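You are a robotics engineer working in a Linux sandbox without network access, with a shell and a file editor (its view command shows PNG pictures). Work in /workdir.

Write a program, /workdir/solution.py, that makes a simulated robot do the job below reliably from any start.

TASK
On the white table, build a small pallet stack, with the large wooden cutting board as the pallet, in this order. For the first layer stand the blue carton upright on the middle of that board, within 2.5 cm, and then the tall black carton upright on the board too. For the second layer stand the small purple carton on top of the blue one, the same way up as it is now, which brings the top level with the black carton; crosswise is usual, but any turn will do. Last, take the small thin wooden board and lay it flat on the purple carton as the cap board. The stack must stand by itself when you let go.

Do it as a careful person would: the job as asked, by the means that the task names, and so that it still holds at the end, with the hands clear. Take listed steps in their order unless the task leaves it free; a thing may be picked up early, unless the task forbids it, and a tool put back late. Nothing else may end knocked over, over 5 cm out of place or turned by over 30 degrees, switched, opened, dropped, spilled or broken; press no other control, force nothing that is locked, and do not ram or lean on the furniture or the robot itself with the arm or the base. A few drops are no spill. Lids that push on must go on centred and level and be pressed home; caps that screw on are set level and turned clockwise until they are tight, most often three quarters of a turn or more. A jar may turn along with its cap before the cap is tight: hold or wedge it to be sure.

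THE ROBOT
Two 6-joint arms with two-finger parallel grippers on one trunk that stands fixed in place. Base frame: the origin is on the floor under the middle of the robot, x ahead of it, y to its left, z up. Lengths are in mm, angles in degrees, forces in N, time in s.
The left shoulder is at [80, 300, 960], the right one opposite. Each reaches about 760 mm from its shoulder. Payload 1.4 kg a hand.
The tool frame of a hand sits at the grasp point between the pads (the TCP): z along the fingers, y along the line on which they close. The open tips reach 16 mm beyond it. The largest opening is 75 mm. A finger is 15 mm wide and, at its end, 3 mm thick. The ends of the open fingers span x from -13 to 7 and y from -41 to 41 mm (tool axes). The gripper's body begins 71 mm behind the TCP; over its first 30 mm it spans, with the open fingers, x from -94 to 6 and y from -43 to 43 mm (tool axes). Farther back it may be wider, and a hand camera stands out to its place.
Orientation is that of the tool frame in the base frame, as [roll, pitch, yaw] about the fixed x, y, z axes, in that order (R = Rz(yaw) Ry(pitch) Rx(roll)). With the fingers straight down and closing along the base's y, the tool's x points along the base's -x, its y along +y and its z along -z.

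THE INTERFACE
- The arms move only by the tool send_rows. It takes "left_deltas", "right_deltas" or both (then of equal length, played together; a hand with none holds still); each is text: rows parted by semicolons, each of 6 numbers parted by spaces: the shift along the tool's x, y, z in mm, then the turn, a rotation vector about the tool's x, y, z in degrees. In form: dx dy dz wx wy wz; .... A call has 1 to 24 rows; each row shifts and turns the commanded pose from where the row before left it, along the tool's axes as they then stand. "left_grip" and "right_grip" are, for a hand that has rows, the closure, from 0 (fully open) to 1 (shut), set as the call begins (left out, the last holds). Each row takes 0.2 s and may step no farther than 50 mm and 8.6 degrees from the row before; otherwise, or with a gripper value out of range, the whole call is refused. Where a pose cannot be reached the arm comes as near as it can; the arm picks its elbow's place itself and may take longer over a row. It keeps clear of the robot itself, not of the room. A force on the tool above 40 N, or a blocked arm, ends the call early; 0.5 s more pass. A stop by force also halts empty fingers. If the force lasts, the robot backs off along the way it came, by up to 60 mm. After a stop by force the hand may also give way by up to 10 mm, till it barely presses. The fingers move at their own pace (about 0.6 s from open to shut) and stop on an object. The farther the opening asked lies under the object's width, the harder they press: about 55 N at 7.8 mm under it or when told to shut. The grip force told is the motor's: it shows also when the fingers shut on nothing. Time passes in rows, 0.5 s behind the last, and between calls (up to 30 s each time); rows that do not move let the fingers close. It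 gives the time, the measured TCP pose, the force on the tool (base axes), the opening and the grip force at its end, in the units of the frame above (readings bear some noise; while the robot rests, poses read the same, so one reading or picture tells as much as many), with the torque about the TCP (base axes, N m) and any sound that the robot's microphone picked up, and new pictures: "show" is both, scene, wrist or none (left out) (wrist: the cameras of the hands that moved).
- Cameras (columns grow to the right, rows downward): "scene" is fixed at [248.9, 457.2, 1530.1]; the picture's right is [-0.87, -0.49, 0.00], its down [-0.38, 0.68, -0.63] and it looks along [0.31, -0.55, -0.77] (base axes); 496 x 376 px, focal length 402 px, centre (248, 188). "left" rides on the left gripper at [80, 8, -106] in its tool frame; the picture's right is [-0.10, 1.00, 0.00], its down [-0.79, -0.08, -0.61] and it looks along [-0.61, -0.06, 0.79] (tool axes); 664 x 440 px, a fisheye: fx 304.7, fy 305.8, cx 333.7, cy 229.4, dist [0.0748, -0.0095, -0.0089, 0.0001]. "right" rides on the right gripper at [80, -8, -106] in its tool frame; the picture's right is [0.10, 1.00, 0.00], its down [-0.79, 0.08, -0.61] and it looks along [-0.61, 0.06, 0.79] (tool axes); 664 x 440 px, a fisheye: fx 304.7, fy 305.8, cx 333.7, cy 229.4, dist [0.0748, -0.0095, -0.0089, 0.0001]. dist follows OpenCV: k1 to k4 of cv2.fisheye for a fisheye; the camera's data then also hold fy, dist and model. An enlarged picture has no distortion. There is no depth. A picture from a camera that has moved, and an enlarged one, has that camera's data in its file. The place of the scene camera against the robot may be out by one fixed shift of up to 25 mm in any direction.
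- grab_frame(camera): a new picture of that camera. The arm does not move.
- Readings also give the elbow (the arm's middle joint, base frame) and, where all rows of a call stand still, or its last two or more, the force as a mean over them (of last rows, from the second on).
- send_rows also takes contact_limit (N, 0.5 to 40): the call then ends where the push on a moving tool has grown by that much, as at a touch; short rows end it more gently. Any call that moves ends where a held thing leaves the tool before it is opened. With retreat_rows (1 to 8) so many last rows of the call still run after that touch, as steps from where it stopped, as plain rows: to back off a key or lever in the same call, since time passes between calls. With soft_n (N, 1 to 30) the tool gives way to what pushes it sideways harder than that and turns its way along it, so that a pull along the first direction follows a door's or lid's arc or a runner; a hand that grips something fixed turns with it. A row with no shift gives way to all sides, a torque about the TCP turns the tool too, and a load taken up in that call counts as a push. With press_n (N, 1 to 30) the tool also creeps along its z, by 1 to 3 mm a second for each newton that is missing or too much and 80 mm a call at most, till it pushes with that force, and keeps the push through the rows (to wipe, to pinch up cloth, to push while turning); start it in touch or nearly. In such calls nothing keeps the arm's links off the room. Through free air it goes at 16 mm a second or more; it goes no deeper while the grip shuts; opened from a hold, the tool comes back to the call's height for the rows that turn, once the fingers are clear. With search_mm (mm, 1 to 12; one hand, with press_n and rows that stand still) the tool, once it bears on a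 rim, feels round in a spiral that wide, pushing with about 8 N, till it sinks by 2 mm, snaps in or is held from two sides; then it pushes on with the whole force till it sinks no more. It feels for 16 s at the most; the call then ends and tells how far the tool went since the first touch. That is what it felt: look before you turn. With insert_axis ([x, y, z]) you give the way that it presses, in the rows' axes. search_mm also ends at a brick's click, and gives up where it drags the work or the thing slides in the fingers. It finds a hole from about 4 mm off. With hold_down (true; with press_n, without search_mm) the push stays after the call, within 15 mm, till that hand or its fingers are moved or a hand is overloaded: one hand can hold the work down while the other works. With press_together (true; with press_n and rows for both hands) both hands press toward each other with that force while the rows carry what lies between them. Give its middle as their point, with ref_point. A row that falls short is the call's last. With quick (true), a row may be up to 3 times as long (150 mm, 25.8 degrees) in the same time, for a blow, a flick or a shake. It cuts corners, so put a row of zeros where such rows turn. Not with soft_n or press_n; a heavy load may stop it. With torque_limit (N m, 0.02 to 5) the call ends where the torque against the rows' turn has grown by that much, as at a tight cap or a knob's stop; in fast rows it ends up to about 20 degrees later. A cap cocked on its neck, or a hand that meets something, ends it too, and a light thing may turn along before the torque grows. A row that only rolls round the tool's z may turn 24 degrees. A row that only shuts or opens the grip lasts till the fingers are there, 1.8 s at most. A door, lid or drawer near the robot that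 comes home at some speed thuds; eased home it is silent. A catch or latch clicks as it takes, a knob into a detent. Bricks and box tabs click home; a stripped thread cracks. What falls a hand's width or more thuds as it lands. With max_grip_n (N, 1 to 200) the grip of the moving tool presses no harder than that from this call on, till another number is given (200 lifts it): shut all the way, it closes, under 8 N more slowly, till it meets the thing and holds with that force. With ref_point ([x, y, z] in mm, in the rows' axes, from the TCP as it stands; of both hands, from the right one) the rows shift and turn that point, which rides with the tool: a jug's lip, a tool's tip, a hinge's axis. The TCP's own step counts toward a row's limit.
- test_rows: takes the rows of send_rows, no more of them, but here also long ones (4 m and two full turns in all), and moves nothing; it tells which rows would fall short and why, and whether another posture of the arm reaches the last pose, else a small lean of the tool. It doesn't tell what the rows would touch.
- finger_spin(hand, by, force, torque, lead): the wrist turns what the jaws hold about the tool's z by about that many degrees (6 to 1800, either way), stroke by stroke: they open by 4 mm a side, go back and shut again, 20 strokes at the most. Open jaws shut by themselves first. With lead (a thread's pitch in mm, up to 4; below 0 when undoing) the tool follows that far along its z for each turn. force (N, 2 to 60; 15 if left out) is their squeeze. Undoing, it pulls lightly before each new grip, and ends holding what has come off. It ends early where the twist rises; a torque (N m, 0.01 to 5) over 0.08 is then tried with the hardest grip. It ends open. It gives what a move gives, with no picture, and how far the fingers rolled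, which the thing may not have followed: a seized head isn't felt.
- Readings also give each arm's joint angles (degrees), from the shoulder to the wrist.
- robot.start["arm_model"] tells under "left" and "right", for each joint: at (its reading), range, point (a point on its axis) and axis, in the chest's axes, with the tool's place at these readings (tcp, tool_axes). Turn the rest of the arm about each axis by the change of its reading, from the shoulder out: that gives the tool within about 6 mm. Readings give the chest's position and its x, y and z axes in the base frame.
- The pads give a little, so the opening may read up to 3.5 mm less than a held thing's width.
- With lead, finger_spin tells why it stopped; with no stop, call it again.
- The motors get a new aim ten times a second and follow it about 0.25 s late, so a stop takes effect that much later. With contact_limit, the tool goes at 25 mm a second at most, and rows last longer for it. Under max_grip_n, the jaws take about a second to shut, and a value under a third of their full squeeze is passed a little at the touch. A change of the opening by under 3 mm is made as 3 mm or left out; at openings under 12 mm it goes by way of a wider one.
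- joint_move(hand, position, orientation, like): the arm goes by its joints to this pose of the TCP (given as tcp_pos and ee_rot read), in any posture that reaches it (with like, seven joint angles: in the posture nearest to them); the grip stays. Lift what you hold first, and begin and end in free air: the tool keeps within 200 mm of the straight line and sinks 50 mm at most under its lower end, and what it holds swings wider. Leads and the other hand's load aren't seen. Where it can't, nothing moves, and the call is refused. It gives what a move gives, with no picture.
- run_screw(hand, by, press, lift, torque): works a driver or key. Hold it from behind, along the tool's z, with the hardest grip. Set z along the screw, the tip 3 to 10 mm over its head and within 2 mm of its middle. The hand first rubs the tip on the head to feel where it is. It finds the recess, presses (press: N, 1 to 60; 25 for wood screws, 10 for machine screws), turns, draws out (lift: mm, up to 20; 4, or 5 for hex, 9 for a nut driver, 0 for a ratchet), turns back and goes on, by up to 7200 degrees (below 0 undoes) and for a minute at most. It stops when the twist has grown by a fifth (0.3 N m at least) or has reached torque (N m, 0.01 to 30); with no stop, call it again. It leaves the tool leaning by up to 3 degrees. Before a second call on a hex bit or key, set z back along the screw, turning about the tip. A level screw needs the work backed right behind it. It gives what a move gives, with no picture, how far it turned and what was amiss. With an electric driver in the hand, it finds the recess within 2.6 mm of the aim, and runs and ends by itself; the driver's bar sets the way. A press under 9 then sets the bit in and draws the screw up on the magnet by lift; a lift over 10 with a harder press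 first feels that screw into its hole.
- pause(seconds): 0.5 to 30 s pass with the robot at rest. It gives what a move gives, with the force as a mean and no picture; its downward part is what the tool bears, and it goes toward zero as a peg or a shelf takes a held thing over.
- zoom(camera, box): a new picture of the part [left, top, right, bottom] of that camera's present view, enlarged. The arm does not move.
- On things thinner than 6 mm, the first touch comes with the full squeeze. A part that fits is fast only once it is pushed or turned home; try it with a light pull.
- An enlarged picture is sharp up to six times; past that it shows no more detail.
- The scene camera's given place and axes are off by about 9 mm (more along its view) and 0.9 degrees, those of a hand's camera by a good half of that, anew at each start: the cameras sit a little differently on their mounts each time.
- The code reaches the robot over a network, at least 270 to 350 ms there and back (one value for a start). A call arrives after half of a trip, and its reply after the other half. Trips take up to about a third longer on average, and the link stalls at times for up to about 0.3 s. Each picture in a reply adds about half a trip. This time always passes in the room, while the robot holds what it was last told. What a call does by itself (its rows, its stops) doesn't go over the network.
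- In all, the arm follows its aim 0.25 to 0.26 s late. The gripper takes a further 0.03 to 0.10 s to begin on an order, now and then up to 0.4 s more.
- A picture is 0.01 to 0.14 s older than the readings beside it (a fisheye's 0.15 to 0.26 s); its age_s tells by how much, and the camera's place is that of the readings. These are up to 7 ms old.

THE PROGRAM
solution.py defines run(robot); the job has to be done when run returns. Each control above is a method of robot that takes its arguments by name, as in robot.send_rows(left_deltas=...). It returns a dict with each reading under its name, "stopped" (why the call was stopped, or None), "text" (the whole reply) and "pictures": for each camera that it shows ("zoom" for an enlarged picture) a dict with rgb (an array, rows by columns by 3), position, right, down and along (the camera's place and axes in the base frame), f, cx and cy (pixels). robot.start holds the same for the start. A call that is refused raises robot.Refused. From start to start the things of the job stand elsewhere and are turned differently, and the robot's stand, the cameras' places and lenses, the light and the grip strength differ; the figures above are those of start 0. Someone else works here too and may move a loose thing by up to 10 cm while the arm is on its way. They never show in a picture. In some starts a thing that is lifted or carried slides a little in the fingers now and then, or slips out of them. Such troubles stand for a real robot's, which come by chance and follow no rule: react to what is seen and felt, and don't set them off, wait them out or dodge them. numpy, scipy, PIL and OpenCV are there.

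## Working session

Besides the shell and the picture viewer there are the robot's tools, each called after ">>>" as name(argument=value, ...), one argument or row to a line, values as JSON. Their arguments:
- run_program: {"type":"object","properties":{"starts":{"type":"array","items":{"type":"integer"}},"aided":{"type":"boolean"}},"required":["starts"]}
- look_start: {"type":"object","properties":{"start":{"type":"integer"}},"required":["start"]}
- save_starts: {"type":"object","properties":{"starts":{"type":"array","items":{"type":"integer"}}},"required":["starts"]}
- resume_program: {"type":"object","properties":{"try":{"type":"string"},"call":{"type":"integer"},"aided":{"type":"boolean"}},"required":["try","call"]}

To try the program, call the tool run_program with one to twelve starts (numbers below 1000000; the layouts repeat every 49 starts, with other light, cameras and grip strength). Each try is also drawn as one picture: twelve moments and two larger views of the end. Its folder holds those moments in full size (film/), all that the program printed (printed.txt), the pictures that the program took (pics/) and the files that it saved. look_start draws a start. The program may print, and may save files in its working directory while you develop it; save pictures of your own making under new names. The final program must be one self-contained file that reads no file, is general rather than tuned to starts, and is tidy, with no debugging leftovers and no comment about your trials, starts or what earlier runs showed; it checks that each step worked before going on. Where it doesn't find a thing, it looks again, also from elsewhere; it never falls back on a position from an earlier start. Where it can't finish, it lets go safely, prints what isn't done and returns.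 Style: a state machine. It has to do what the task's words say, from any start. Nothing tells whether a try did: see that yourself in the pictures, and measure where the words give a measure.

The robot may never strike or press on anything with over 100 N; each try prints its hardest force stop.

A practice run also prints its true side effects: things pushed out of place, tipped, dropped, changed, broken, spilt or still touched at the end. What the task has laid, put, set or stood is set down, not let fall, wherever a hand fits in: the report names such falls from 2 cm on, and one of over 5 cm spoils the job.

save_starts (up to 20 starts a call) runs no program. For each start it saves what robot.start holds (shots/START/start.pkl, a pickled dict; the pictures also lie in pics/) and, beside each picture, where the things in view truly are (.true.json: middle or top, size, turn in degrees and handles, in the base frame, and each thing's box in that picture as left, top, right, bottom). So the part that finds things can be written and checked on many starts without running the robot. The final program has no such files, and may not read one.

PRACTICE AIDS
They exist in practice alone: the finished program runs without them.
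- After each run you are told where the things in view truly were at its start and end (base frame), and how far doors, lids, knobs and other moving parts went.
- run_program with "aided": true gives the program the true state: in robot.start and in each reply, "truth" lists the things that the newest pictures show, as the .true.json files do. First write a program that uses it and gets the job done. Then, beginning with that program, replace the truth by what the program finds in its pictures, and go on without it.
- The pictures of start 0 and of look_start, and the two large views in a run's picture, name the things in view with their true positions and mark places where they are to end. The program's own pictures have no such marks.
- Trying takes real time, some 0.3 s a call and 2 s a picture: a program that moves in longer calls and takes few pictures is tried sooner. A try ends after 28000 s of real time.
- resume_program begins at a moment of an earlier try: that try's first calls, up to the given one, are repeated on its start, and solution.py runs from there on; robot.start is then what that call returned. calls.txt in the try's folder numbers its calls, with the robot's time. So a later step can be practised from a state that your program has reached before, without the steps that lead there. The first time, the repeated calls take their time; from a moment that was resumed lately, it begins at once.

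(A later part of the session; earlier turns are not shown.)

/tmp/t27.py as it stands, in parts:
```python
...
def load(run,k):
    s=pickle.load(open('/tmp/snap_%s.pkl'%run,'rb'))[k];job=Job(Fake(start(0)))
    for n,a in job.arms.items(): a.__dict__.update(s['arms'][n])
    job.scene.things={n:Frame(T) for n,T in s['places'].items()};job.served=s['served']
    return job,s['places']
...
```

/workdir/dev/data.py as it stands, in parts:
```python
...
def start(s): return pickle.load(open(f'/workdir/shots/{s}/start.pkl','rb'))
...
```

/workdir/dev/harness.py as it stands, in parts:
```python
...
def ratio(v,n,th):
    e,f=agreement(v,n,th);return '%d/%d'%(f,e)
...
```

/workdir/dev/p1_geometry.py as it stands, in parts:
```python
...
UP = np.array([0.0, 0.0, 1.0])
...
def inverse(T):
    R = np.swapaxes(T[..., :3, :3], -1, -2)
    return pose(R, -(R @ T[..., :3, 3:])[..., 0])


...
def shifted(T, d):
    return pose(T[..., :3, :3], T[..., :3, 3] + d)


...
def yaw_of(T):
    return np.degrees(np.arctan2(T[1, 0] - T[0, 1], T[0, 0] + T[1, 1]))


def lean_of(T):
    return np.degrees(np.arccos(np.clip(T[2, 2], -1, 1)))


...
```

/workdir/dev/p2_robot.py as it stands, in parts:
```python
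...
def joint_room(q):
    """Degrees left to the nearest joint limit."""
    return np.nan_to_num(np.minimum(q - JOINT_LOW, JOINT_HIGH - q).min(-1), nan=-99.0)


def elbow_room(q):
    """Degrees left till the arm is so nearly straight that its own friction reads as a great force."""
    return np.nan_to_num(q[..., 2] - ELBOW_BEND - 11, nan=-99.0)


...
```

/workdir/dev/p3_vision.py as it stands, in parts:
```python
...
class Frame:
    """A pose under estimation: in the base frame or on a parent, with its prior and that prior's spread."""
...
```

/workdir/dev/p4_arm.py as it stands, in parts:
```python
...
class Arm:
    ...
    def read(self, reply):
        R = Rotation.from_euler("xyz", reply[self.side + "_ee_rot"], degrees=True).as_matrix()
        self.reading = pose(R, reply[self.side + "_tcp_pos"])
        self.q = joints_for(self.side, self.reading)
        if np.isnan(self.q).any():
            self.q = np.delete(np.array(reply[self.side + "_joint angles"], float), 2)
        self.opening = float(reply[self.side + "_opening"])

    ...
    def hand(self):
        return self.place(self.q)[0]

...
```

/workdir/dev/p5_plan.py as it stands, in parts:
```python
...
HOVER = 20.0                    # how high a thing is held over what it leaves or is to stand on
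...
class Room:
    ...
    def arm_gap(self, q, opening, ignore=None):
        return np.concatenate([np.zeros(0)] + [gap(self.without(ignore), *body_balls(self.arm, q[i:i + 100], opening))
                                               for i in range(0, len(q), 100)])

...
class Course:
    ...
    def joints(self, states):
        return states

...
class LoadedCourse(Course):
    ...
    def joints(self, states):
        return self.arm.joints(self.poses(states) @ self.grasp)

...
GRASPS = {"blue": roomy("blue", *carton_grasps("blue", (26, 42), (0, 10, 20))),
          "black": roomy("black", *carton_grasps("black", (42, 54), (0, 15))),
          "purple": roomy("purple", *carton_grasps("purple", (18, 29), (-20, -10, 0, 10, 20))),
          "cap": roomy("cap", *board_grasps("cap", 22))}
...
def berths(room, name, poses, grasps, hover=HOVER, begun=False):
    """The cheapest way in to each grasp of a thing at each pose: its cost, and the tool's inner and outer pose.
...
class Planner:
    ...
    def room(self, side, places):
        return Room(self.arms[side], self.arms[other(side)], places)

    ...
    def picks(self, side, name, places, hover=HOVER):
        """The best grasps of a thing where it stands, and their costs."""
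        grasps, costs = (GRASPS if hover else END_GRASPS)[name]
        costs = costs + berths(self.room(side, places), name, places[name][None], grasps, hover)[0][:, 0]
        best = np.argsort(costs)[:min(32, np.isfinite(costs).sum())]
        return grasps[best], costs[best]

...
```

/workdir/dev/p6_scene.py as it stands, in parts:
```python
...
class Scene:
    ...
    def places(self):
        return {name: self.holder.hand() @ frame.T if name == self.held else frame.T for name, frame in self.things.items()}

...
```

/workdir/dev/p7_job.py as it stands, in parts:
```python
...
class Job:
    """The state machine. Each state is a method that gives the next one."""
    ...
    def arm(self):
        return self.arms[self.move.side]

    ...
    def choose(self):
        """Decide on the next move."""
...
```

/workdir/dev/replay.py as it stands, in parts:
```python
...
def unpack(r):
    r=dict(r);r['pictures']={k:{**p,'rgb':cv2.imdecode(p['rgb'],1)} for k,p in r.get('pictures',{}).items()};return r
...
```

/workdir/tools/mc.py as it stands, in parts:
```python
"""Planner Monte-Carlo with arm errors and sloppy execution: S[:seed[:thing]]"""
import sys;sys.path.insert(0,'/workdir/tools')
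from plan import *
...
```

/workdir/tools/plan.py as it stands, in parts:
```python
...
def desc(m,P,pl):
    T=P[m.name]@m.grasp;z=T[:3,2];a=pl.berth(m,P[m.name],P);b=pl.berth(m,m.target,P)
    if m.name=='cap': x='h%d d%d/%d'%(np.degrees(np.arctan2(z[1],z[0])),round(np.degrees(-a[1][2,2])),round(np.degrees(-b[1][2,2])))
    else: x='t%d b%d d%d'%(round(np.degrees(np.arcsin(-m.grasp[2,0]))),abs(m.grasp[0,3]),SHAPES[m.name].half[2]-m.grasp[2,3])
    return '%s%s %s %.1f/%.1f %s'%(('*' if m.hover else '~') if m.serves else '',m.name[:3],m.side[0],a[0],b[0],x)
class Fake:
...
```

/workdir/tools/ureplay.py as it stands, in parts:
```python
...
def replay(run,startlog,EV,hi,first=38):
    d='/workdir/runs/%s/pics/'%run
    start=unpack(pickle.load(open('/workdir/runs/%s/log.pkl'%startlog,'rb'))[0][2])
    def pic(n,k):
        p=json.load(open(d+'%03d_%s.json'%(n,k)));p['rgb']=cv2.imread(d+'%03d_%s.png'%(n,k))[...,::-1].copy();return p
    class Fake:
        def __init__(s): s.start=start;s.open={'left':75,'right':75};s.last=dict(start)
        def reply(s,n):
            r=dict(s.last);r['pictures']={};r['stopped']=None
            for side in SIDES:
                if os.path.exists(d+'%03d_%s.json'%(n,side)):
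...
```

>>> run_program(
  starts=[6862,6863,6865,6868,6871,6873,6877,6884,6887,6893,6897,6899],
  aided=false,
)

```text
start 6862: the program ran to its end; ended at 686 s after 355 calls; force stops 0; side effects: none; picture: runs/029_start6862/film.png
truly, at the start (base frame, mm): descaler box middle [694.0, 198.0, 825.0], turned 0.0 degrees; fruit board top [639.0, -38.0, 774.0], turned 96.0 degrees; clip box middle [452.0, 248.0, 862.0], turned -16.0 degrees; cream charger box middle [462.0, -302.0, 795.0], turned 8.0 degrees; sandwich board middle [620.0, -320.0, 885.0], turned 0.0 degrees; caddy tin middle [620.0, -320.0, 820.0], turned 0.0 degrees; wooden board middle [639.0, -38.0, 767.0], turned 96.0 degrees
truly, at the end (base frame, mm): descaler box middle [637.0, -39.0, 839.0], turned -25.0 degrees; fruit board top [639.0, -38.0, 774.0], turned 95.0 degrees; clip box middle [683.0, 62.0, 876.0], turned 6.0 degrees; cream charger box middle [635.0, -37.0, 938.0], turned 5.0 degrees; sandwich board middle [638.0, -36.0, 978.0], turned -6.0 degrees; caddy tin middle [620.0, -320.0, 820.0], turned 0.0 degrees
truly, parts that move: bean-to-cup steam wand turns from 0 (shut) to 50 (open) degrees: -0 at the start, -0 to -0 on the way, -0 at the end
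The stack is built.

start 6863: the program ran to its end; ended at 975 s after 500 calls; force stops 0; side effects: none; picture: runs/029_start6863/film.png
truly, at the start (base frame, mm): descaler box middle [619.0, 290.0, 825.0], turned 0.0 degrees; fruit board top [625.0, 19.0, 774.0], turned 50.0 degrees; clip box middle [499.0, 290.0, 862.0], turned 29.0 degrees; cream charger box middle [572.0, -293.0, 795.0], turned -114.0 degrees; sandwich board middle [670.0, -270.0, 885.0], turned 0.0 degrees; caddy tin middle [670.0, -270.0, 820.0], turned 0.0 degrees; wooden board middle [625.0, 19.0, 767.0], turned 50.0 degrees
truly, at the end (base frame, mm): descaler box middle [626.0, 17.0, 839.0], turned 4.0 degrees; fruit board top [625.0, 19.0, 774.0], turned 49.0 degrees; clip box middle [649.0, 130.0, 876.0], turned -40.0 degrees; cream charger box middle [624.0, 20.0, 938.0], turned -175.0 degrees; sandwich board middle [625.0, 17.0, 978.0], turned -16.0 degrees; bean-to-cup steam wand middle [358.0, -790.0, 1106.0], turned to -0.0 degrees (shut 0.0, open 50.0)
truly, parts that move: bean-to-cup steam wand turns from 0 (shut) to 50 (open) degrees: -0 at the start, -0 to -0 on the way, -0 at the end
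The stack is built.

start 6865: the program ran to its end; ended at 188 s after 75 calls; force stops 0; side effects: none; picture: runs/029_start6865/film.png
truly, at the start (base frame, mm): descaler box middle [768.0, 166.0, 825.0], turned 0.0 degrees; fruit board top [725.0, -140.0, 774.0], turned 107.0 degrees; clip box middle [498.0, 104.0, 862.0], turned 7.0 degrees; cream charger box middle [463.0, -409.0, 795.0], turned -64.0 degrees; sandwich board middle [670.0, -370.0, 885.0], turned 0.0 degrees; caddy tin middle [670.0, -370.0, 820.0], turned 0.0 degrees; wooden board middle [725.0, -140.0, 767.0], turned 107.0 degrees
truly, at the end (base frame, mm): descaler box middle [760.0, 159.0, 825.0], turned -1.0 degrees; fruit board top [725.0, -140.0, 774.0], turned 107.0 degrees; clip box middle [498.0, 104.0, 862.0], turned 7.0 degrees; cream charger box middle [463.0, -409.0, 795.0], turned -64.0 degrees; sandwich board middle [670.0, -370.0, 885.0], turned 0.0 degrees; caddy tin middle [670.0, -370.0, 820.0], turned 0.0 degrees
truly, parts that move: bean-to-cup steam wand turns from 0 (shut) to 50 (open) degrees: -0 at the start, -0 to -0 on the way, -0 at the end
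Interrupted: stopped in row 6 (left hand): the held thing left the tool; the commanded pose is now the measured one
Not done: no safe way was found to move the blue carton. The blue carton is not in place on the large board. The black carton is not in place on the large board. The purple carton is not in place on the blue carton. The cap board is not in place on the purple carton.

start 6868: the program ran to its end; ended at 1019 s after 549 calls; force stops 0; side effects: none; picture: runs/029_start6868/film.png
truly, at the start (base frame, mm): descaler box middle [536.0, 148.0, 825.0], turned 0.0 degrees; clip box middle [424.0, 194.0, 862.0], turned -14.0 degrees; cream charger box middle [531.0, -315.0, 795.0], turned -105.0 degrees; sandwich board middle [620.0, -370.0, 885.0], turned 0.0 degrees; caddy tin middle [620.0, -370.0, 820.0], turned 0.0 degrees; wooden board middle [584.0, -75.0, 767.0], turned 178.0 degrees; menu wedge middle [700.0, 410.0, 665.0], turned -90.0 degrees
truly, at the end (base frame, mm): descaler box middle [583.0, -78.0, 839.0], turned -2.0 degrees; fruit board top [584.0, -75.0, 774.0], turned 178.0 degrees; clip box middle [487.0, -17.0, 876.0], turned -91.0 degrees; cream charger box middle [582.0, -78.0, 938.0], turned -107.0 degrees; sandwich board middle [581.0, -80.0, 978.0], turned 62.0 degrees; caddy tin middle [620.0, -370.0, 820.0], turned 0.0 degrees
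truly, parts that move: bean-to-cup steam wand turns from 0 (shut) to 50 (open) degrees: -0 at the start, -0 to -0 on the way, -0 at the end
Interrupted: the fingers have missed the black carton
Interrupted: the right hand is held back
Interrupted: the right hand is held back
The stack is built.

start 6871: the program ran to its end; ended at 805 s after 419 calls; force stops 0; side effects: none; picture: runs/029_start6871/film.png
truly, at the start (base frame, mm): descaler box middle [609.0, 284.0, 825.0], turned 0.0 degrees; fruit board top [581.0, 28.0, 774.0], turned 160.0 degrees; clip box middle [425.0, 236.0, 862.0], turned 60.0 degrees; cream charger box middle [419.0, -236.0, 795.0], turned -85.0 degrees; sandwich board middle [620.0, -270.0, 885.0], turned 0.0 degrees; caddy tin middle [620.0, -270.0, 820.0], turned 0.0 degrees; wooden board middle [581.0, 28.0, 767.0], turned 160.0 degrees; menu wedge middle [700.0, 510.0, 665.0], turned -90.0 degrees
truly, at the end (base frame, mm): descaler box middle [579.0, 29.0, 839.0], turned -19.0 degrees; fruit board top [581.0, 28.0, 774.0], turned 160.0 degrees; clip box middle [471.0, 14.0, 876.0], turned 70.0 degrees; cream charger box middle [581.0, 31.0, 938.0], turned -63.0 degrees; sandwich board middle [580.0, 34.0, 978.0], turned 96.0 degrees; caddy tin middle [620.0, -270.0, 820.0], turned 0.0 degrees
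truly, parts that move: bean-to-cup steam wand turns from 0 (shut) to 50 (open) degrees: -0 at the start, -0 to -0 on the way, -0 at the end
The stack is built.

start 6873: the program ran to its end; ended at 845 s after 464 calls; force stops 0; side effects: none; picture: runs/029_start6873/film.png
truly, at the start (base frame, mm): descaler box middle [578.0, 154.0, 825.0], turned 0.0 degrees; fruit board top [596.0, -45.0, 774.0], turned -173.0 degrees; clip box middle [434.0, 193.0, 862.0], turned 50.0 degrees; cream charger box middle [417.0, -248.0, 795.0], turned 114.0 degrees; sandwich board middle [620.0, -370.0, 885.0], turned 0.0 degrees; caddy tin middle [620.0, -370.0, 820.0], turned 0.0 degrees; wooden board middle [596.0, -45.0, 767.0], turned -173.0 degrees
truly, at the end (base frame, mm): descaler box middle [595.0, -47.0, 839.0], turned 8.0 degrees; fruit board top [596.0, -45.0, 774.0], turned -173.0 degrees; clip box middle [492.0, -3.0, 876.0], turned 99.0 degrees; cream charger box middle [595.0, -46.0, 938.0], turned -112.0 degrees; sandwich board middle [596.0, -45.0, 978.0], turned 67.0 degrees; caddy tin middle [620.0, -370.0, 820.0], turned 0.0 degrees; bean-to-cup steam wand middle [308.0, -890.0, 1106.0], turned to -0.0 degrees (shut 0.0, open 50.0)
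truly, parts that move: bean-to-cup steam wand turns from 0 (shut) to 50 (open) degrees: -0 at the start, -0 to -0 on the way, -0 at the end
The stack is built.

start 6877: the program ran to its end; ended at 833 s after 459 calls; force stops 0; side effects: none; picture: runs/029_start6877/film.png
truly, at the start (base frame, mm): descaler box middle [529.0, 128.0, 825.0], turned 0.0 degrees; fruit board top [476.0, -43.0, 774.0], turned -5.0 degrees; clip box middle [418.0, 176.0, 862.0], turned 36.0 degrees; cream charger box middle [427.0, -403.0, 795.0], turned -138.0 degrees; sandwich board middle [570.0, -370.0, 885.0], turned 0.0 degrees; caddy tin middle [570.0, -370.0, 820.0], turned 0.0 degrees; wooden board middle [476.0, -43.0, 767.0], turned -5.0 degrees; menu wedge middle [650.0, 410.0, 665.0], turned -90.0 degrees; spare hopper middle [680.0, 570.0, 690.0], turned 0.0 degrees
truly, at the end (base frame, mm): descaler box middle [472.0, -44.0, 839.0], turned -7.0 degrees; fruit board top [476.0, -43.0, 774.0], turned -5.0 degrees; clip box middle [381.0, 21.0, 876.0], turned -96.0 degrees; cream charger box middle [472.0, -42.0, 938.0], turned -96.0 degrees; sandwich board middle [473.0, -42.0, 978.0], turned 63.0 degrees; caddy tin middle [570.0, -370.0, 820.0], turned 0.0 degrees; bean-to-cup steam wand middle [258.0, -890.0, 1106.0], turned to -0.0 degrees (shut 0.0, open 50.0)
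truly, parts that move: bean-to-cup steam wand turns from 0 (shut) to 50 (open) degrees: -0 at the start, -0 to -0 on the way, -0 at the end
The stack is built.

start 6884: the program ran to its end; ended at 675 s after 360 calls; force stops 0; side effects: none; picture: runs/029_start6884/film.png
truly, at the start (base frame, mm): descaler box middle [597.0, 96.0, 825.0], turned 0.0 degrees; fruit board top [609.0, -121.0, 774.0], turned -168.0 degrees; clip box middle [517.0, 199.0, 862.0], turned 108.0 degrees; cream charger box middle [457.0, -432.0, 795.0], turned -86.0 degrees; sandwich board middle [620.0, -370.0, 885.0], turned 0.0 degrees; caddy tin middle [620.0, -370.0, 820.0], turned 0.0 degrees; wooden board middle [609.0, -121.0, 767.0], turned -168.0 degrees; menu wedge middle [700.0, 410.0, 665.0], turned -90.0 degrees
truly, at the end (base frame, mm): descaler box middle [607.0, -121.0, 839.0], turned -32.0 degrees; fruit board top [609.0, -121.0, 774.0], turned -167.0 degrees; clip box middle [499.0, -84.0, 876.0], turned 103.0 degrees; cream charger box middle [605.0, -119.0, 938.0], turned 61.0 degrees; sandwich board middle [604.0, -115.0, 978.0], turned 91.0 degrees; caddy tin middle [620.0, -370.0, 820.0], turned 0.0 degrees
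truly, parts that move: bean-to-cup steam wand turns from 0 (shut) to 50 (open) degrees: -0 at the start, -0 to -0 on the way, -0 at the end
The stack is built.

start 6887: the program ran to its end; ended at 797 s after 402 calls; force stops 0; side effects: none; picture: runs/029_start6887/film.png
truly, at the start (base frame, mm): descaler box middle [581.0, 238.0, 825.0], turned 0.0 degrees; fruit board top [517.0, -42.0, 774.0], turned -103.0 degrees; clip box middle [479.0, 206.0, 862.0], turned -124.0 degrees; cream charger box middle [559.0, -312.0, 795.0], turned -10.0 degrees; sandwich board middle [670.0, -320.0, 885.0], turned 0.0 degrees; caddy tin middle [670.0, -320.0, 820.0], turned 0.0 degrees; wooden board middle [517.0, -42.0, 767.0], turned -103.0 degrees
truly, at the end (base frame, mm): descaler box middle [516.0, -43.0, 839.0], turned -14.0 degrees; fruit board top [517.0, -42.0, 774.0], turned -103.0 degrees; clip box middle [486.0, 66.0, 876.0], turned 167.0 degrees; cream charger box middle [516.0, -41.0, 938.0], turned -12.0 degrees; sandwich board middle [515.0, -39.0, 978.0], turned 9.0 degrees; bean-to-cup steam wand middle [358.0, -840.0, 1106.0], turned to -0.0 degrees (shut 0.0, open 50.0); caddy tin middle [670.0, -320.0, 820.0], turned 0.0 degrees
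truly, parts that move: bean-to-cup steam wand turns from 0 (shut) to 50 (open) degrees: -0 at the start, -0 to -0 on the way, -0 at the end
The stack is built.

start 6893: the program ran to its end; ended at 712 s after 387 calls; force stops 0; side effects: none; picture: runs/029_start6893/film.png
truly, at the start (base frame, mm): descaler box middle [707.0, 60.0, 825.0], turned 0.0 degrees; fruit board top [484.0, -35.0, 774.0], turned -16.0 degrees; clip box middle [522.0, 170.0, 862.0], turned -154.0 degrees; cream charger box middle [442.0, -334.0, 795.0], turned 142.0 degrees; sandwich board middle [620.0, -320.0, 885.0], turned 0.0 degrees; caddy tin middle [620.0, -320.0, 820.0], turned 0.0 degrees; wooden board middle [484.0, -35.0, 767.0], turned -16.0 degrees; menu wedge middle [700.0, 460.0, 665.0], turned -90.0 degrees
truly, at the end (base frame, mm): descaler box middle [482.0, -37.0, 839.0], turned -16.0 degrees; fruit board top [484.0, -35.0, 774.0], turned -16.0 degrees; clip box middle [404.0, 43.0, 876.0], turned -106.0 degrees; cream charger box middle [481.0, -36.0, 938.0], turned -106.0 degrees; sandwich board middle [481.0, -34.0, 978.0], turned 52.0 degrees; caddy tin middle [620.0, -320.0, 820.0], turned 0.0 degrees
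truly, parts that move: bean-to-cup steam wand turns from 0 (shut) to 50 (open) degrees: -0 at the start, -0 to -0 on the way, -0 at the end
The stack is built.

start 6897: the program ran to its end; ended at 635 s after 328 calls; force stops 0; side effects: none; picture: runs/029_start6897/film.png
truly, at the start (base frame, mm): descaler box middle [735.0, 74.0, 825.0], turned 0.0 degrees; fruit board top [557.0, -111.0, 774.0], turned -21.0 degrees; clip box middle [508.0, 110.0, 862.0], turned -77.0 degrees; cream charger box middle [492.0, -302.0, 795.0], turned 172.0 degrees; sandwich board middle [670.0, -370.0, 885.0], turned 0.0 degrees; wooden board middle [557.0, -111.0, 767.0], turned -21.0 degrees; caddy tin middle [670.0, -370.0, 820.0], turned 0.0 degrees
truly, at the end (base frame, mm): descaler box middle [554.0, -112.0, 839.0], turned -21.0 degrees; fruit board top [557.0, -111.0, 774.0], turned -21.0 degrees; clip box middle [485.0, -28.0, 876.0], turned -112.0 degrees; cream charger box middle [551.0, -111.0, 938.0], turned -171.0 degrees; sandwich board middle [549.0, -112.0, 978.0], turned 39.0 degrees; bean-to-cup steam wand middle [358.0, -890.0, 1106.0], turned to -0.0 degrees (shut 0.0, open 50.0); caddy tin middle [670.0, -370.0, 820.0], turned 0.0 degrees
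truly, parts that move: bean-to-cup steam wand turns from 0 (shut) to 50 (open) degrees: -0 at the start, -0 to -0 on the way, -0 at the end
The stack is built.

start 6899: the program ran to its end; ended at 658 s after 337 calls; force stops 0; side effects: none; picture: runs/029_start6899/film.png
truly, at the start (base frame, mm): descaler box middle [674.0, 247.0, 825.0], turned 0.0 degrees; fruit board top [430.0, -39.0, 774.0], turned -11.0 degrees; clip box middle [411.0, 142.0, 862.0], turned 78.0 degrees; cream charger box middle [360.0, -219.0, 795.0], turned 149.0 degrees; sandwich board middle [570.0, -270.0, 885.0], turned 0.0 degrees; caddy tin middle [570.0, -270.0, 820.0], turned 0.0 degrees; wooden board middle [430.0, -39.0, 767.0], turned -11.0 degrees; menu wedge middle [650.0, 510.0, 665.0], turned -90.0 degrees
truly, at the end (base frame, mm): descaler box middle [429.0, -41.0, 839.0], turned -12.0 degrees; fruit board top [430.0, -39.0, 774.0], turned -11.0 degrees; clip box middle [345.0, 32.0, 876.0], turned 81.0 degrees; cream charger box middle [431.0, -40.0, 938.0], turned -162.0 degrees; sandwich board middle [427.0, -48.0, 978.0], turned 41.0 degrees; bean-to-cup steam wand middle [258.0, -790.0, 1106.0], turned to -0.0 degrees (shut 0.0, open 50.0); caddy tin middle [570.0, -270.0, 820.0], turned 0.0 degrees
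truly, parts that move: bean-to-cup steam wand turns from 0 (shut) to 50 (open) degrees: -0 at the start, -0 to -0 on the way, -0 at the end
The stack is built.
```

View /workdir/runs/029_start6865/film.png

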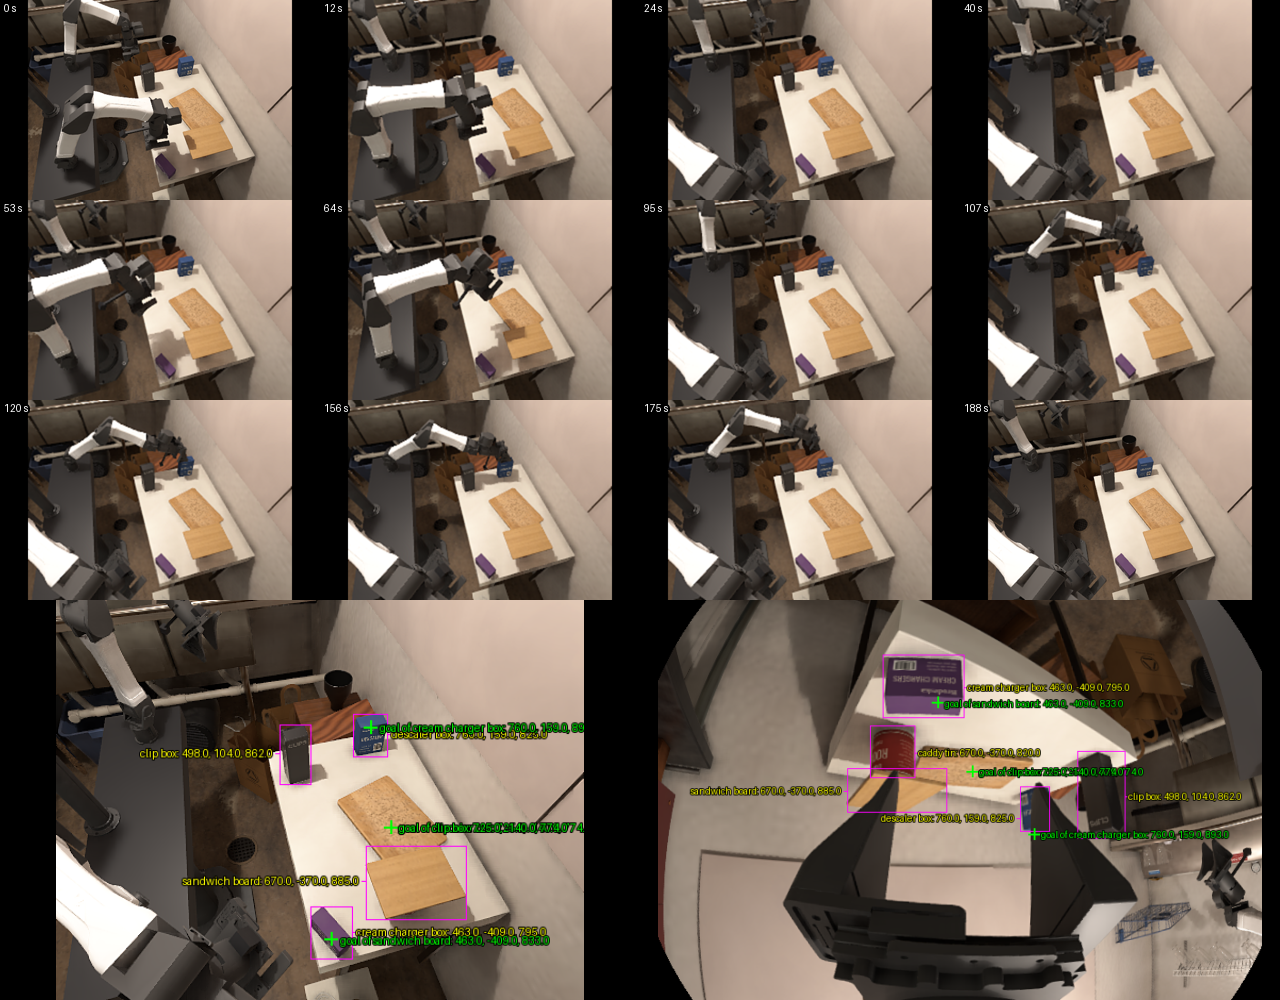

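```bash
cd /workdir; cut -c1-170 runs/029_start6865/calls.txt | tail -45; ls runs | awk -F'start' '{ if ($2%49==5 || $2%49==8) print $0 }'; cat tools/plan.py tools/calls.py
```

```text
31 102.8 s zoom
32 105.0 s send_rows
33 106.1 s send_rows
34 106.9 s zoom
35 109.1 s send_rows
36 110.1 s send_rows
37 111.0 s zoom
38 112.7 s send_rows
39 114.4 s send_rows
40 115.5 s send_rows
41 116.3 s zoom
42 118.2 s send_rows
43 119.7 s send_rows
44 121.6 s send_rows
45 122.9 s send_rows
46 125.0 s send_rows
47 126.0 s send_rows
48 126.8 s zoom
49 128.6 s send_rows
50 129.9 s send_rows
51 133.0 s send_rows
52 134.8 s send_rows
53 136.6 s send_rows
54 137.7 s send_rows
55 138.5 s zoom
56 156.0 s send_rows
57 157.1 s joint_move
58 158.4 s send_rows
59 160.5 s send_rows
60 161.5 s send_rows
61 162.3 s zoom
62 166.3 s send_rows
63 167.4 s send_rows
64 168.2 s zoom
65 171.6 s send_rows
66 172.6 s send_rows
67 173.4 s zoom
68 175.4 s send_rows
69 176.6 s send_rows
70 177.4 s zoom
71 179.4 s send_rows
72 182.4 s send_rows
73 185.5 s send_rows
74 186.6 s send_rows
75 187.5 s zoom
003_start5
014_start8
015_start8
018_start5
020_start103
020_start106
023_start985
024_start4908
026_start4908
028_start4908
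029_start6865
029_start6868
import sys,time;sys.path.insert(0,'/workdir/dev')
from data import truth_all,start
from p7_job import *
def desc(m,P,pl):
    T=P[m.name]@m.grasp;z=T[:3,2];a=pl.berth(m,P[m.name],P);b=pl.berth(m,m.target,P)
    if m.name=='cap': x='h%d d%d/%d'%(np.degrees(np.arctan2(z[1],z[0])),round(np.degrees(-a[1][2,2])),round(np.degrees(-b[1][2,2])))
    else: x='t%d b%d d%d'%(round(np.degrees(np.arcsin(-m.grasp[2,0]))),abs(m.grasp[0,3]),SHAPES[m.name].half[2]-m.grasp[2,3])
    return '%s%s %s %.1f/%.1f %s'%(('*' if m.hover else '~') if m.serves else '',m.name[:3],m.side[0],a[0],b[0],x)
class Fake:
    Refused=KeyError
    def __init__(s,d): s.start=d
def shove(name,P,rng):
    for _ in range(200):
        a=rng.uniform(0,360);T=nudged(P[name],np.r_[rng.uniform(50,100)*turn(2,a)[:,0],0,0,rng.uniform(-15,15)])
        others=[(SHAPES[n],U) for n,U in P.items() if n not in(name,'table')]
        if within('table',P['table'],name,T,10) and gap(others,carry(T,SKINS[name])[None])[0]>15: return T
    return P[name]
def play(s,who=None,seed=0):
    job=Job(Fake(start(s)));P=truth_all(s);out=[];t0=time.process_time();rng=np.random.default_rng(seed)
    for a in job.arms.values(): a.q=a.joints(watch_pose(a.side))
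    for it in range(10):
        job.scene.things={n:Frame(T) for n,T in P.items()}
        if who and next((n for n in STEPS if job.fault(n)),None)==who:
            P={**P,who:shove(who,P,rng)};out.append('SHOVE %s %s %.0f'%(who,P[who][:2,3].round(),yaw_of(P[who])));who=None;continue
        st=job.choose()
        if st.__name__!='fetch': break
        m=job.move;out.append(desc(m,P,job.planner)+(' L%d'%len(job.way) if m.hover else ''));job.served.append(m.serves)
        q=job.arm.joints(job.berth(m.target)[2]);P={**P,m.name:m.target};job.arm.opening=OPENING[m.name]
        if Course(job.planner.room(m.side,P)).route(q,[job.arm.q]) is None: out[-1]+=' NOHOME'
    print(s,'%.0fs'%(time.process_time()-t0),' | '.join(out),'FAIL' if any(job.fault(n) for n in STEPS) else '',flush=True)
    return job,P
if __name__=='__main__':
    for a in sys.argv[1:]:
        a=a.split(':');play(int(a[0]),*a[1:2],*map(int,a[2:]))
import sys;sys.path.insert(0,'/workdir/dev')
from replay import *
from data import truth_of
d=rundir(sys.argv[1]);L=pickle.load(open(d+'/log.pkl','rb'))
np.set_printoptions(precision=1,suppress=True,linewidth=220)
for i in range(int(sys.argv[2]),min(len(L),int(sys.argv[3])+1)):
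    n,k,r=L[i]
    if 'time' not in r: print(i,n);continue
    s=sys.argv[4]
    x=''
    if r.get('truth') and len(sys.argv)>5:
        t=truth_of(r['truth'])
        x=' '.join('%s %s lean %.1f yaw %.0f'%(m,t[m][:3,3],lean_of(t[m]),yaw_of(t[m])) for m in sys.argv[5:] if m in t)
    print(i,'t%.0f'%r['time'],'rows',k.get(s+'_deltas','').count(';')+1,'g',k.get(s+'_grip',''),np.array(r[s+'_tcp_pos']),'F',np.array(r[s+'_force']),'o',r[s+'_opening'],r[s+'_grasp_force'],r['stopped'] or '',x)
```

>>> save_starts(
  starts=[6865,6868],
)

```text
shots/6865: start.pkl, pics/000_scene.true.json, pics/000_right.true.json, pics/000_left.true.json
shots/6868: start.pkl, pics/000_scene.true.json, pics/000_right.true.json, pics/000_left.true.json
```

```bash
cd /workdir && cat dev/data.py dev/replay.py; for r in 018_start5 020_start103 023_start985; do echo $r; ls runs/$r; grep -E '!!|STOP|stopped|SOUND|dev|^(fetch|aim|search|set_down|lower|withdraw|recover|released)' runs/$r/trace.txt 2>/dev/null| cut -c1-170; done
```

```text
import pickle,json,numpy as np,glob
from kin import *
NAMES={'descaler box':'blue','clip box':'black','cream charger box':'purple','sandwich board':'cap','caddy tin':'tin','wooden board':'pallet'}
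def truth_of(things):
    return {NAMES[t['name']]:pose(rz(t['yaw']),t['centre']) for t in things if t['name'] in NAMES}
def tilts_of(things):
    return {NAMES[t['name']]:t.get('tilt',0) for t in things if t['name'] in NAMES}
def truth(s):
    th=[]
    for c in ['scene','left','right']: th+=json.load(open(f'/workdir/shots/{s%49}/pics/000_{c}.true.json'))['things']
    return truth_of(th)
def start(s): return pickle.load(open(f'/workdir/shots/{s}/start.pkl','rb'))
def truth_all(s):
    tr=truth(s);tr['table']=pose(np.eye(3),tr['tin'][:3,3]*[1,1,0]+[0,250,759.5]);return tr
"""Replay a recorded run offline."""
import pickle,glob,sys
import harness,p6_scene,p7_job
from p7_job import *
from viz import overlay,classes
from mont import mont
def unpack(r):
    r=dict(r);r['pictures']={k:{**p,'rgb':cv2.imdecode(p['rgb'],1)} for k,p in r.get('pictures',{}).items()};return r
class End(Exception): pass
class Replay:
    class Refused(Exception): pass
    def __init__(s,d):
        s.log=pickle.load(open(d+'/log.pkl','rb'));s.start=unpack(s.log[0][2]);s.i=0
    def __getattr__(s,n):
        def g(**k):
            s.i+=1
            if s.i>=len(s.log) or s.log[s.i][0]!=n or s.log[s.i][1].get('show')!=k.get('show'): raise End(s.i)
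            return unpack(s.log[s.i][2])
        return g
def rundir(x): return (glob.glob('/workdir/runs/'+x) or sorted(glob.glob('/workdir/runs/'+x+'*')))[-1]
def survey_data(d):
    """Scene with the survey's inputs, without planning."""
    R=Replay(d);body=Body(R);sc=Scene(body);shots=[];ov=None
    for i,(n,k,r) in enumerate(R.log[1:],1):
        if n=='zoom':
            if ov is not None: break
            R.i=i-1;ov=sc.overview();continue
        if 'left_grip' in k or 'right_grip' in k: break
        if 'left_tcp_pos' not in r: continue
        for a in body.arms.values(): a.read(r)
        if k.get('show'):
            if ov is not None and R.log[i+1][0]=='zoom': break
            r=unpack(r);shots+=[Shot(body.arms[s],r['pictures'][s],body.arms) for s in SIDES if s in r['pictures']]
    return sc,ov,shots
018_start5
calls.txt
film
film.png
log.pkl
pics
printed.txt
solution.py
trace.txt
fetch t=68 cpu=41 blue left cost 14.3 serves blue tilt 70 at [-10.   0.  23.] target [667.6 -63.8 839. ]
aim t=145 cpu=45 
set_down t=187 cpu=62 blue left cost 8.0 serves blue tilt 70 at [-10.1   0.1  25.5] target [577.5  16.3 825. ]
released t=204 cpu=65 open 72.1 force [ 1.8 -3.4 -1.8] grip 0.2
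fetch t=210 cpu=67 blue right cost 2.9 serves None tilt 70 at [ 0.  0. 23.] target [ 729.9 -128.6  839.1]
aim t=327 cpu=82 
set_down t=354 cpu=90 blue right cost 0.9 serves None tilt 69 at [ 0.7 -0.4 19.7] target [ 729.5 -128.5  839. ]
released t=372 cpu=93 open 72.1 force [0.5 0.5 1.3] grip 0.0
fetch t=379 cpu=103 black right cost 65.9 serves None tilt 60 at [ 0.   0.  48.5] target [648.8 -49.9 876.5]
aim t=458 cpu=114 
set_down t=490 cpu=127 black right cost 64.3 serves None tilt 60 at [ 0.7  0.4 46.4] target [649.  -49.4 876.5]
   dev [262] 10 mm 2.1 deg
   dev [263] 10 mm 2.3 deg
aim t=518 cpu=134 
   dev [266] 11 mm 1.6 deg
set_down t=526 cpu=139 black right cost 64.5 serves None tilt 63 at [ 0.9  0.2 41.5] target [648.3 -49.6 876.4]
aim t=552 cpu=146 
   dev [284] 13 mm 1.8 deg
set_down t=561 cpu=152 black right cost 64.5 serves None tilt 66 at [ 0.9  0.2 41.5] target [648.5 -49.6 876.4]
aim t=588 cpu=158 
   dev [303] 12 mm 1.3 deg
set_down t=598 cpu=165 black right cost 64.4 serves None tilt 68 at [ 1.1  0.2 40.8] target [648.4 -49.6 876.5]
aim t=623 cpu=171 
set_down t=634 cpu=179 black right cost 64.7 serves None tilt 71 at [ 1.2  0.2 40. ] target [648.4 -49.5 876.5]
aim t=661 cpu=186 
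   dev [340] 11 mm 1.1 deg
set_down t=672 cpu=193 black right cost 64.5 serves None tilt 74 at [ 1.6  0.2 39.4] target [648.4 -49.6 876.6]
released t=696 cpu=198 open 74.8 force [ 0.7 -0.9  2.5] grip 0.0
fetch t=703 cpu=203 purple right cost 8.8 serves purple tilt 20 at [0. 0. 6.] target [ 487.6 -397.   795. ]
aim t=775 cpu=215 
set_down t=804 cpu=225 purple right cost 8.0 serves purple tilt 19 at [1.9 0.  6.1] target [ 487.6 -397.   795. ]
released t=821 cpu=228 open 57.8 force [-0.8 -0.8  1. ] grip 0.2
fetch t=826 cpu=232 purple right cost 6.9 serves None tilt 60 at [0. 0. 6.] target [ 730.3 -130.8  939.2]
aim t=894 cpu=241 
set_down t=948 cpu=256 purple right cost 5.2 serves None tilt 60 at [ 1.9 -0.   5.6] target [ 730.4 -130.6  939.1]
released t=967 cpu=258 open 57.8 force [-0.3 -1.3  1.8] grip 0.1
fetch t=975 cpu=265 cap right cost 3.3 serves None tilt 0 at [-73. -44.   0.] target [ 731.9 -130.   979.3]
  !! [563] cap moved [ 670. -370.  885.] -> [ 671. -370.  888.] yaw 0->0 tilt 5
aim t=1066 cpu=280 
set_down t=1101 cpu=291 cap right cost 1.1 serves None tilt -0 at [-73.6 -48.7   0.3] target [ 731.2 -130.2  979.6]
released t=1122 cpu=295 open 52.2 force [-0.7 -0.6 -2. ] grip 0.0
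withdraw t=1127 cpu=296 
020_start103
calls.txt
film
film.png
pics
printed.txt
solution.py
023_start985
calls.txt
film
film.png
pics
printed.txt
solution.py
```

```bash
cd /workdir && python3 - <<'E'
p='tools/ureplay.py';s=open(p).read()
s=s.replace("start=unpack(pickle.load(open('/workdir/runs/%s/log.pkl'%startlog,'rb'))[0][2])","start=pickle.load(open('/workdir/shots/%d/start.pkl'%startlog,'rb')) if isinstance(startlog,int) else unpack(pickle.load(open('/workdir/runs/%s/log.pkl'%startlog,'rb'))[0][2])")
open(p,'w').write(s)
E
cat > /tmp/u6865.py <<'E'
import sys;sys.path.insert(0,'/workdir/tools')
from ureplay import *
import plan
EV={47:('blue','left'),54:('left',)}
for w,n,sc,views in replay('029_start6865',6865,EV,70):
    if w=='after':
        P=sc.places();m='blue';a=sc.arms['left']
        print(n,sc.held,P[m][:3,3].round(),'yaw %.0f lean %.1f'%(yaw_of(P[m]),lean_of(P[m])),'+'.join(harness.ratio([v],m,sc.things) for v in views),'hand',(inverse(P[m])@a.hand())[:3,3],'q',a.q,sc.lost,sc.vague,flush=True)
        pickle.dump(({k:(a.q,a.opening,a.errors) for k,a in sc.arms.items()},P),open('/tmp/p%d.pkl'%n,'wb'))
E
timeout 500 python3 /tmp/u6865.py
```

```text
survey True
44 None [774. 176. 825.] yaw -1 lean 0.0 44/46+6/10+25/28 hand [-44.4  98.3 169.8] q [ 3.1 52.  52.5 10.3 90.8 -5.7] set() set()
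47 None [774. 177. 825.] yaw -1 lean 0.0 57/62+6/10+25/28 hand [-35.1  53.9 137.9] q [ 7.1 57.  50.2  7.9 94.1  0.1] set() set()
51 blue [782. 192. 807.] yaw -1 lean 1.4 0/54+4/9+19/22 hand [-39.4  -0.6 127.7] q [10.7 61.4 48.6  4.7 96.8  5.6] set() {'blue'}
56 blue [787. 171. 798.] yaw -3 lean 1.3 13/53+0/12+3/22 hand [-44.   -4.5 126.2] q [12.3 63.1 48.1  2.7 98.1  7.9] set() {'blue'}
64 blue [802. 178. 735.] yaw -1 lean 1.4 0/53+0/11+1/22 hand [-43.6   0.  126.2] q [11.4 74.3 39.7  0.4 97.4  7. ] set() {'blue'}
```

```bash
cd /workdir && ls runs/029_start6865/pics | grep png | tr '\n' ' '; cat /tmp/sheet.py
```

```text
000_left.png 000_right.png 000_scene.png 010_zoom.png 011_left.png 011_right.png 014_left.png 017_left.png 019_left.png 022_left.png 027_right.png 030_right.png 032_right.png 035_right.png 044_left.png 044_right.png 045_zoom.png 047_left.png 047_right.png 048_zoom.png 051_left.png 051_right.png 052_zoom.png 056_left.png 056_right.png 057_zoom.png 064_left.png 064_right.png 065_zoom.png 073_left.png 073_right.png 074_zoom.png 080_left.png 080_right.png 081_zoom.png 084_left.png 084_right.png 085_zoom.png 087_left.png 087_right.png 088_zoom.png 091_left.png 091_right.png 092_zoom.png 097_left.png 097_right.png 098_zoom.png import sys,glob,os,cv2,numpy as np
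d='/workdir/runs/'+sys.argv[1]+'/pics/'
kinds=sys.argv[2].split(',')
rows=[]
for n in map(int,sys.argv[3:]):
    ims=[]
    for k in kinds:
        fs=sorted((int(os.path.basename(f).split('_')[0]),f) for f in glob.glob(d+'*_%s.png'%k))
        m,f=next((m,f) for m,f in fs if m>=n)
        im=cv2.imread(f);im=cv2.resize(im,(int(im.shape[1]*330/im.shape[0]),330));cv2.putText(im,'%d %s'%(m,k),(5,20),0,0.7,(0,255,0),2);ims.append(im)
    rows.append(np.hstack(ims))
w=max(r.shape[1] for r in rows)
cv2.imwrite('/workdir/view/a.png',np.vstack([np.pad(r,((0,0),(0,w-r.shape[1]),(0,0))) for r in rows]))
```

```bash
cd /workdir && sed -i "s/EV={47:('blue','left'),54:('left',)}/EV={64:('blue','left'),73:('left',)}/; s/EV,70/EV,100/" /tmp/u6865.py && timeout 500 python3 /tmp/u6865.py; python3 /tmp/sheet.py 029_start6865 left,zoom 64 73 80
```

```text
survey True
44 None [774. 176. 825.] yaw -1 lean 0.0 44/46+6/10+25/28 hand [-44.4  98.3 169.8] q [ 3.1 52.  52.5 10.3 90.8 -5.7] set() set()
47 None [774. 177. 825.] yaw -1 lean 0.0 57/62+6/10+25/28 hand [-35.1  53.9 137.9] q [ 7.1 57.  50.2  7.9 94.1  0.1] set() set()
51 None [774. 177. 825.] yaw -1 lean 0.0 69/70+6/9+18/22 hand [-30.1  11.4 109.4] q [10.7 61.4 48.6  4.7 96.8  5.6] set() set()
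56 None [774. 177. 825.] yaw -1 lean 0.0 77/77+6/9+17/20 hand [-28.3  -7.   99.7] q [12.3 63.1 48.1  2.7 98.1  7.9] set() set()
64 None [774. 178. 825.] yaw -1 lean 0.0 137/148+6/9+16/19 hand [-12.2  -3.8  37.4] q [11.4 74.3 39.7  0.4 97.4  7. ] set() set()
73 blue [773. 178. 844.] yaw -1 lean 0.2 104/116+3/6+12/19 hand [-11.4   0.   34.9] q [10.9 73.7 36.3  4.8 97.   6.8] set() set()
80 None [772. 175. 825.] yaw -2 lean 0.0 62/68+6/9+9/14 hand [-14.8 -43.9 112.9] q [15.3 67.1 41.9 -0.9 99.2  7.6] set() set()
84 None [770. 174. 825.] yaw -2 lean 0.0 47/65+6/9+18/22 hand [-19.1   4.8 117.1] q [11.3 62.8 46.4  2.5 95.8  2.8] set() set()
87 None [768. 173. 825.] yaw -1 lean 0.0 69/75+4/8+25/28 hand [-24.3  50.5 122.6] q [ 7.5 59.3 48.9  7.4 93.  -1.9] set() set()
91 None [767. 171. 825.] yaw -1 lean 0.0 73/78+5/9+25/28 hand [-42.1  92.9 125. ] q [ 4.  55.  53.  12.1 90.1 -6.9] set() set()
97 None [767. 170. 825.] yaw -1 lean 0.0 36/38+5/9+25/28 hand [-472.5  299.8  197.2] q [-46.7   0.9  96.9  76.2  49.9 -72. ] set() set()
```

View /workdir/view/a.png

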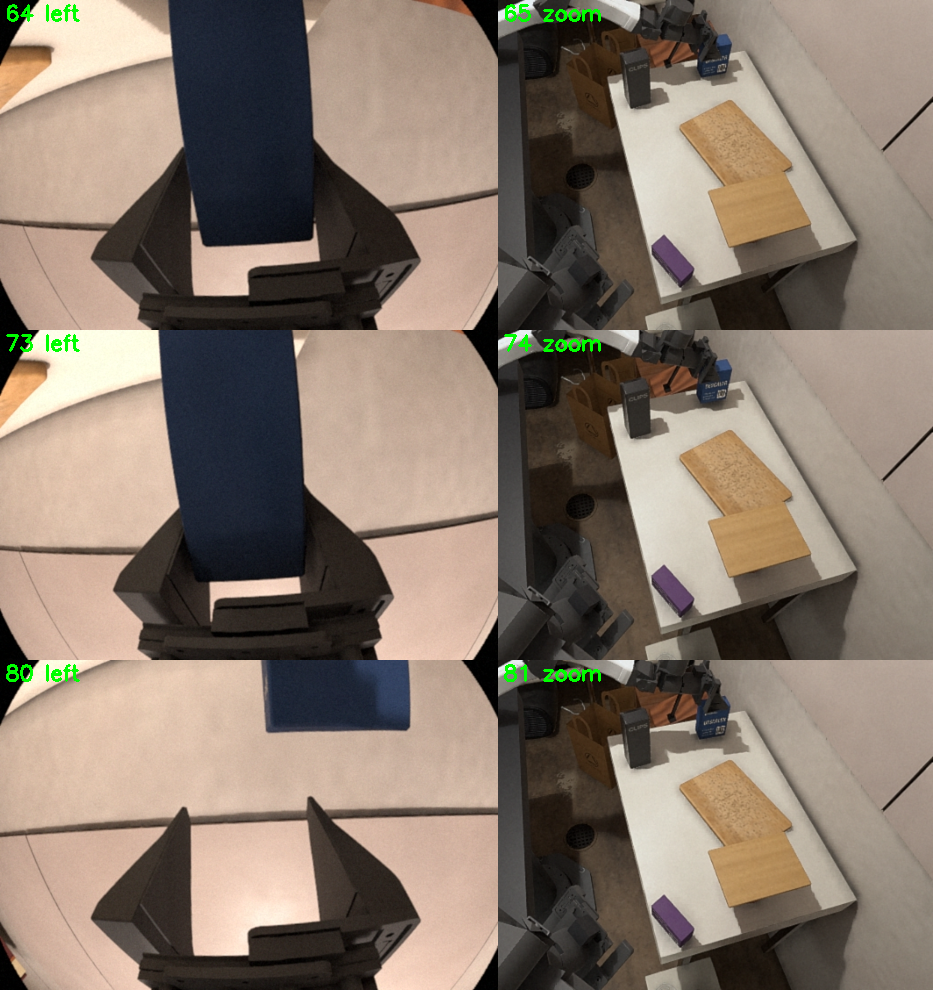

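```bash
cd /workdir && cat > /tmp/c6865.py <<'E'
import sys,pickle;sys.path.insert(0,'/workdir/tools')
from plan import *
np.set_printoptions(precision=1,suppress=True,linewidth=200)
for n in (44,80,97):
    A,P=pickle.load(open('/tmp/p%d.pkl'%n,'rb'))
    job=Job(Fake(start(6865)))
    for k,a in job.arms.items(): a.q,a.opening,a.errors=A[k]
    job.scene.things={n:Frame(T) for n,T in P.items()}
    g,c=job.planner.picks('left','blue',P);print(n,'picks',len(g),c[:8])
    gs,cs=GRASPS['blue'];room=job.planner.room('left',P)
    b=berths(room,'blue',P['blue'][None],gs,HOVER,True)
    cost=b[0][:,0]
    for i in np.argsort(cost+cs)[:6]:
        q=room.arm.joints(np.array([b[1][i,0],b[2][i,0],shifted(b[1][i,0],HOVER*UP)]))
        print('   begun',gs[i][:3,3],'tilt %.0f'%np.degrees(np.arcsin(-gs[i][2,0])),'%.1f'%cost[i],'elbow',elbow_room(q),'joint',joint_room(q),'gap',room.arm_gap(q,72,'blue'))
    t=time.process_time();st=job.choose();print(st.__name__,job.quitting,job.move and desc(job.move,P,job.planner),time.process_time()-t)
E
timeout 500 python3 /tmp/c6865.py
```

```text
44 picks 2 [7.8 8.5]
   begun [-10.   0.  39.] tilt 70 4.3 elbow [13.1 21.9 11.7] joint [24.1 32.9 22.7] gap [11.4 49.6 23.3]
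   begun [-10.   0.  23.] tilt 70 6.6 elbow [13.6 24.9 12.9] joint [24.6 35.9 23.9] gap [ 4.9 49.6 13.6]
   begun [-20.   0.  39.] tilt 70 2.9 elbow [22.  28.8 21. ] joint [33.  39.8 32. ] gap [ 9.9 49.6 26.6]
   begun [-20.   0.  23.] tilt 70 6.0 elbow [22.3 31.3 21.8] joint [33.3 42.3 32.8] gap [ 2.7 49.6 13.3]
   begun [ 0.  0. 39.] tilt -50 inf elbow [-99. -99. -99.] joint [-99. -99. -99.] gap [nan nan nan]
   begun [-10.   0.  39.] tilt -50 inf elbow [-99. -99. -99.] joint [-99. -99. -99.] gap [nan nan nan]
fetch None *blu l 4.3/0.9 t70 b10 d26 11.728943322000001
80 picks 2 [7.4 8.5]
   begun [-10.   0.  39.] tilt 70 6.7 elbow [14.8 23.2 13.5] joint [25.8 34.2 24.5] gap [11.5 49.6 23.5]
   begun [-10.   0.  23.] tilt 70 9.1 elbow [15.2 26.1 14.6] joint [26.2 37.1 25.6] gap [ 4.7 49.6 13.6]
   begun [-20.   0.  39.] tilt 70 5.8 elbow [23.3 29.9 22.3] joint [34.3 40.9 33.3] gap [ 9.3 49.6 26.3]
   begun [-20.   0.  23.] tilt 70 9.2 elbow [23.6 32.4 23.1] joint [34.6 43.4 34.1] gap [ 1.7 49.6 12.7]
   begun [ 0.  0. 39.] tilt -50 inf elbow [-99. -99. -99.] joint [-99. -99. -99.] gap [nan nan nan]
   begun [-10.   0.  39.] tilt -50 inf elbow [-99. -99. -99.] joint [-99. -99. -99.] gap [nan nan nan]
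fetch None *blu l 6.7/0.9 t70 b10 d26 12.537513259
97 picks 2 [7.4 9.4]
   begun [-10.   0.  39.] tilt 70 4.0 elbow [18.7 26.2 17.5] joint [29.7 37.2 28.5] gap [ 7.9 49.9 21. ]
   begun [-20.   0.  39.] tilt 70 3.8 elbow [26.3 32.4 25.4] joint [37.3 43.4 36.4] gap [ 5.8 47.4 22.8]
   begun [ 0.  0. 39.] tilt 70 7.8 elbow [ 8.3 18.6  6.5] joint [19.3 29.6 17.5] gap [ 4.9 49.9 18.1]
   begun [ 0.  0. 39.] tilt -50 inf elbow [-99. -99. -99.] joint [-99. -99. -99.] gap [nan nan nan]
   begun [ 0.  0. 39.] tilt -30 inf elbow [-99. -99. -99.] joint [-99. -99. -99.] gap [nan nan nan]
   begun [-10.   0.  39.] tilt -50 inf elbow [-99. -99. -99.] joint [-99. -99. -99.] gap [nan nan nan]
fetch None *blu l 4.0/0.9 t70 b10 d26 11.520299468000001
```

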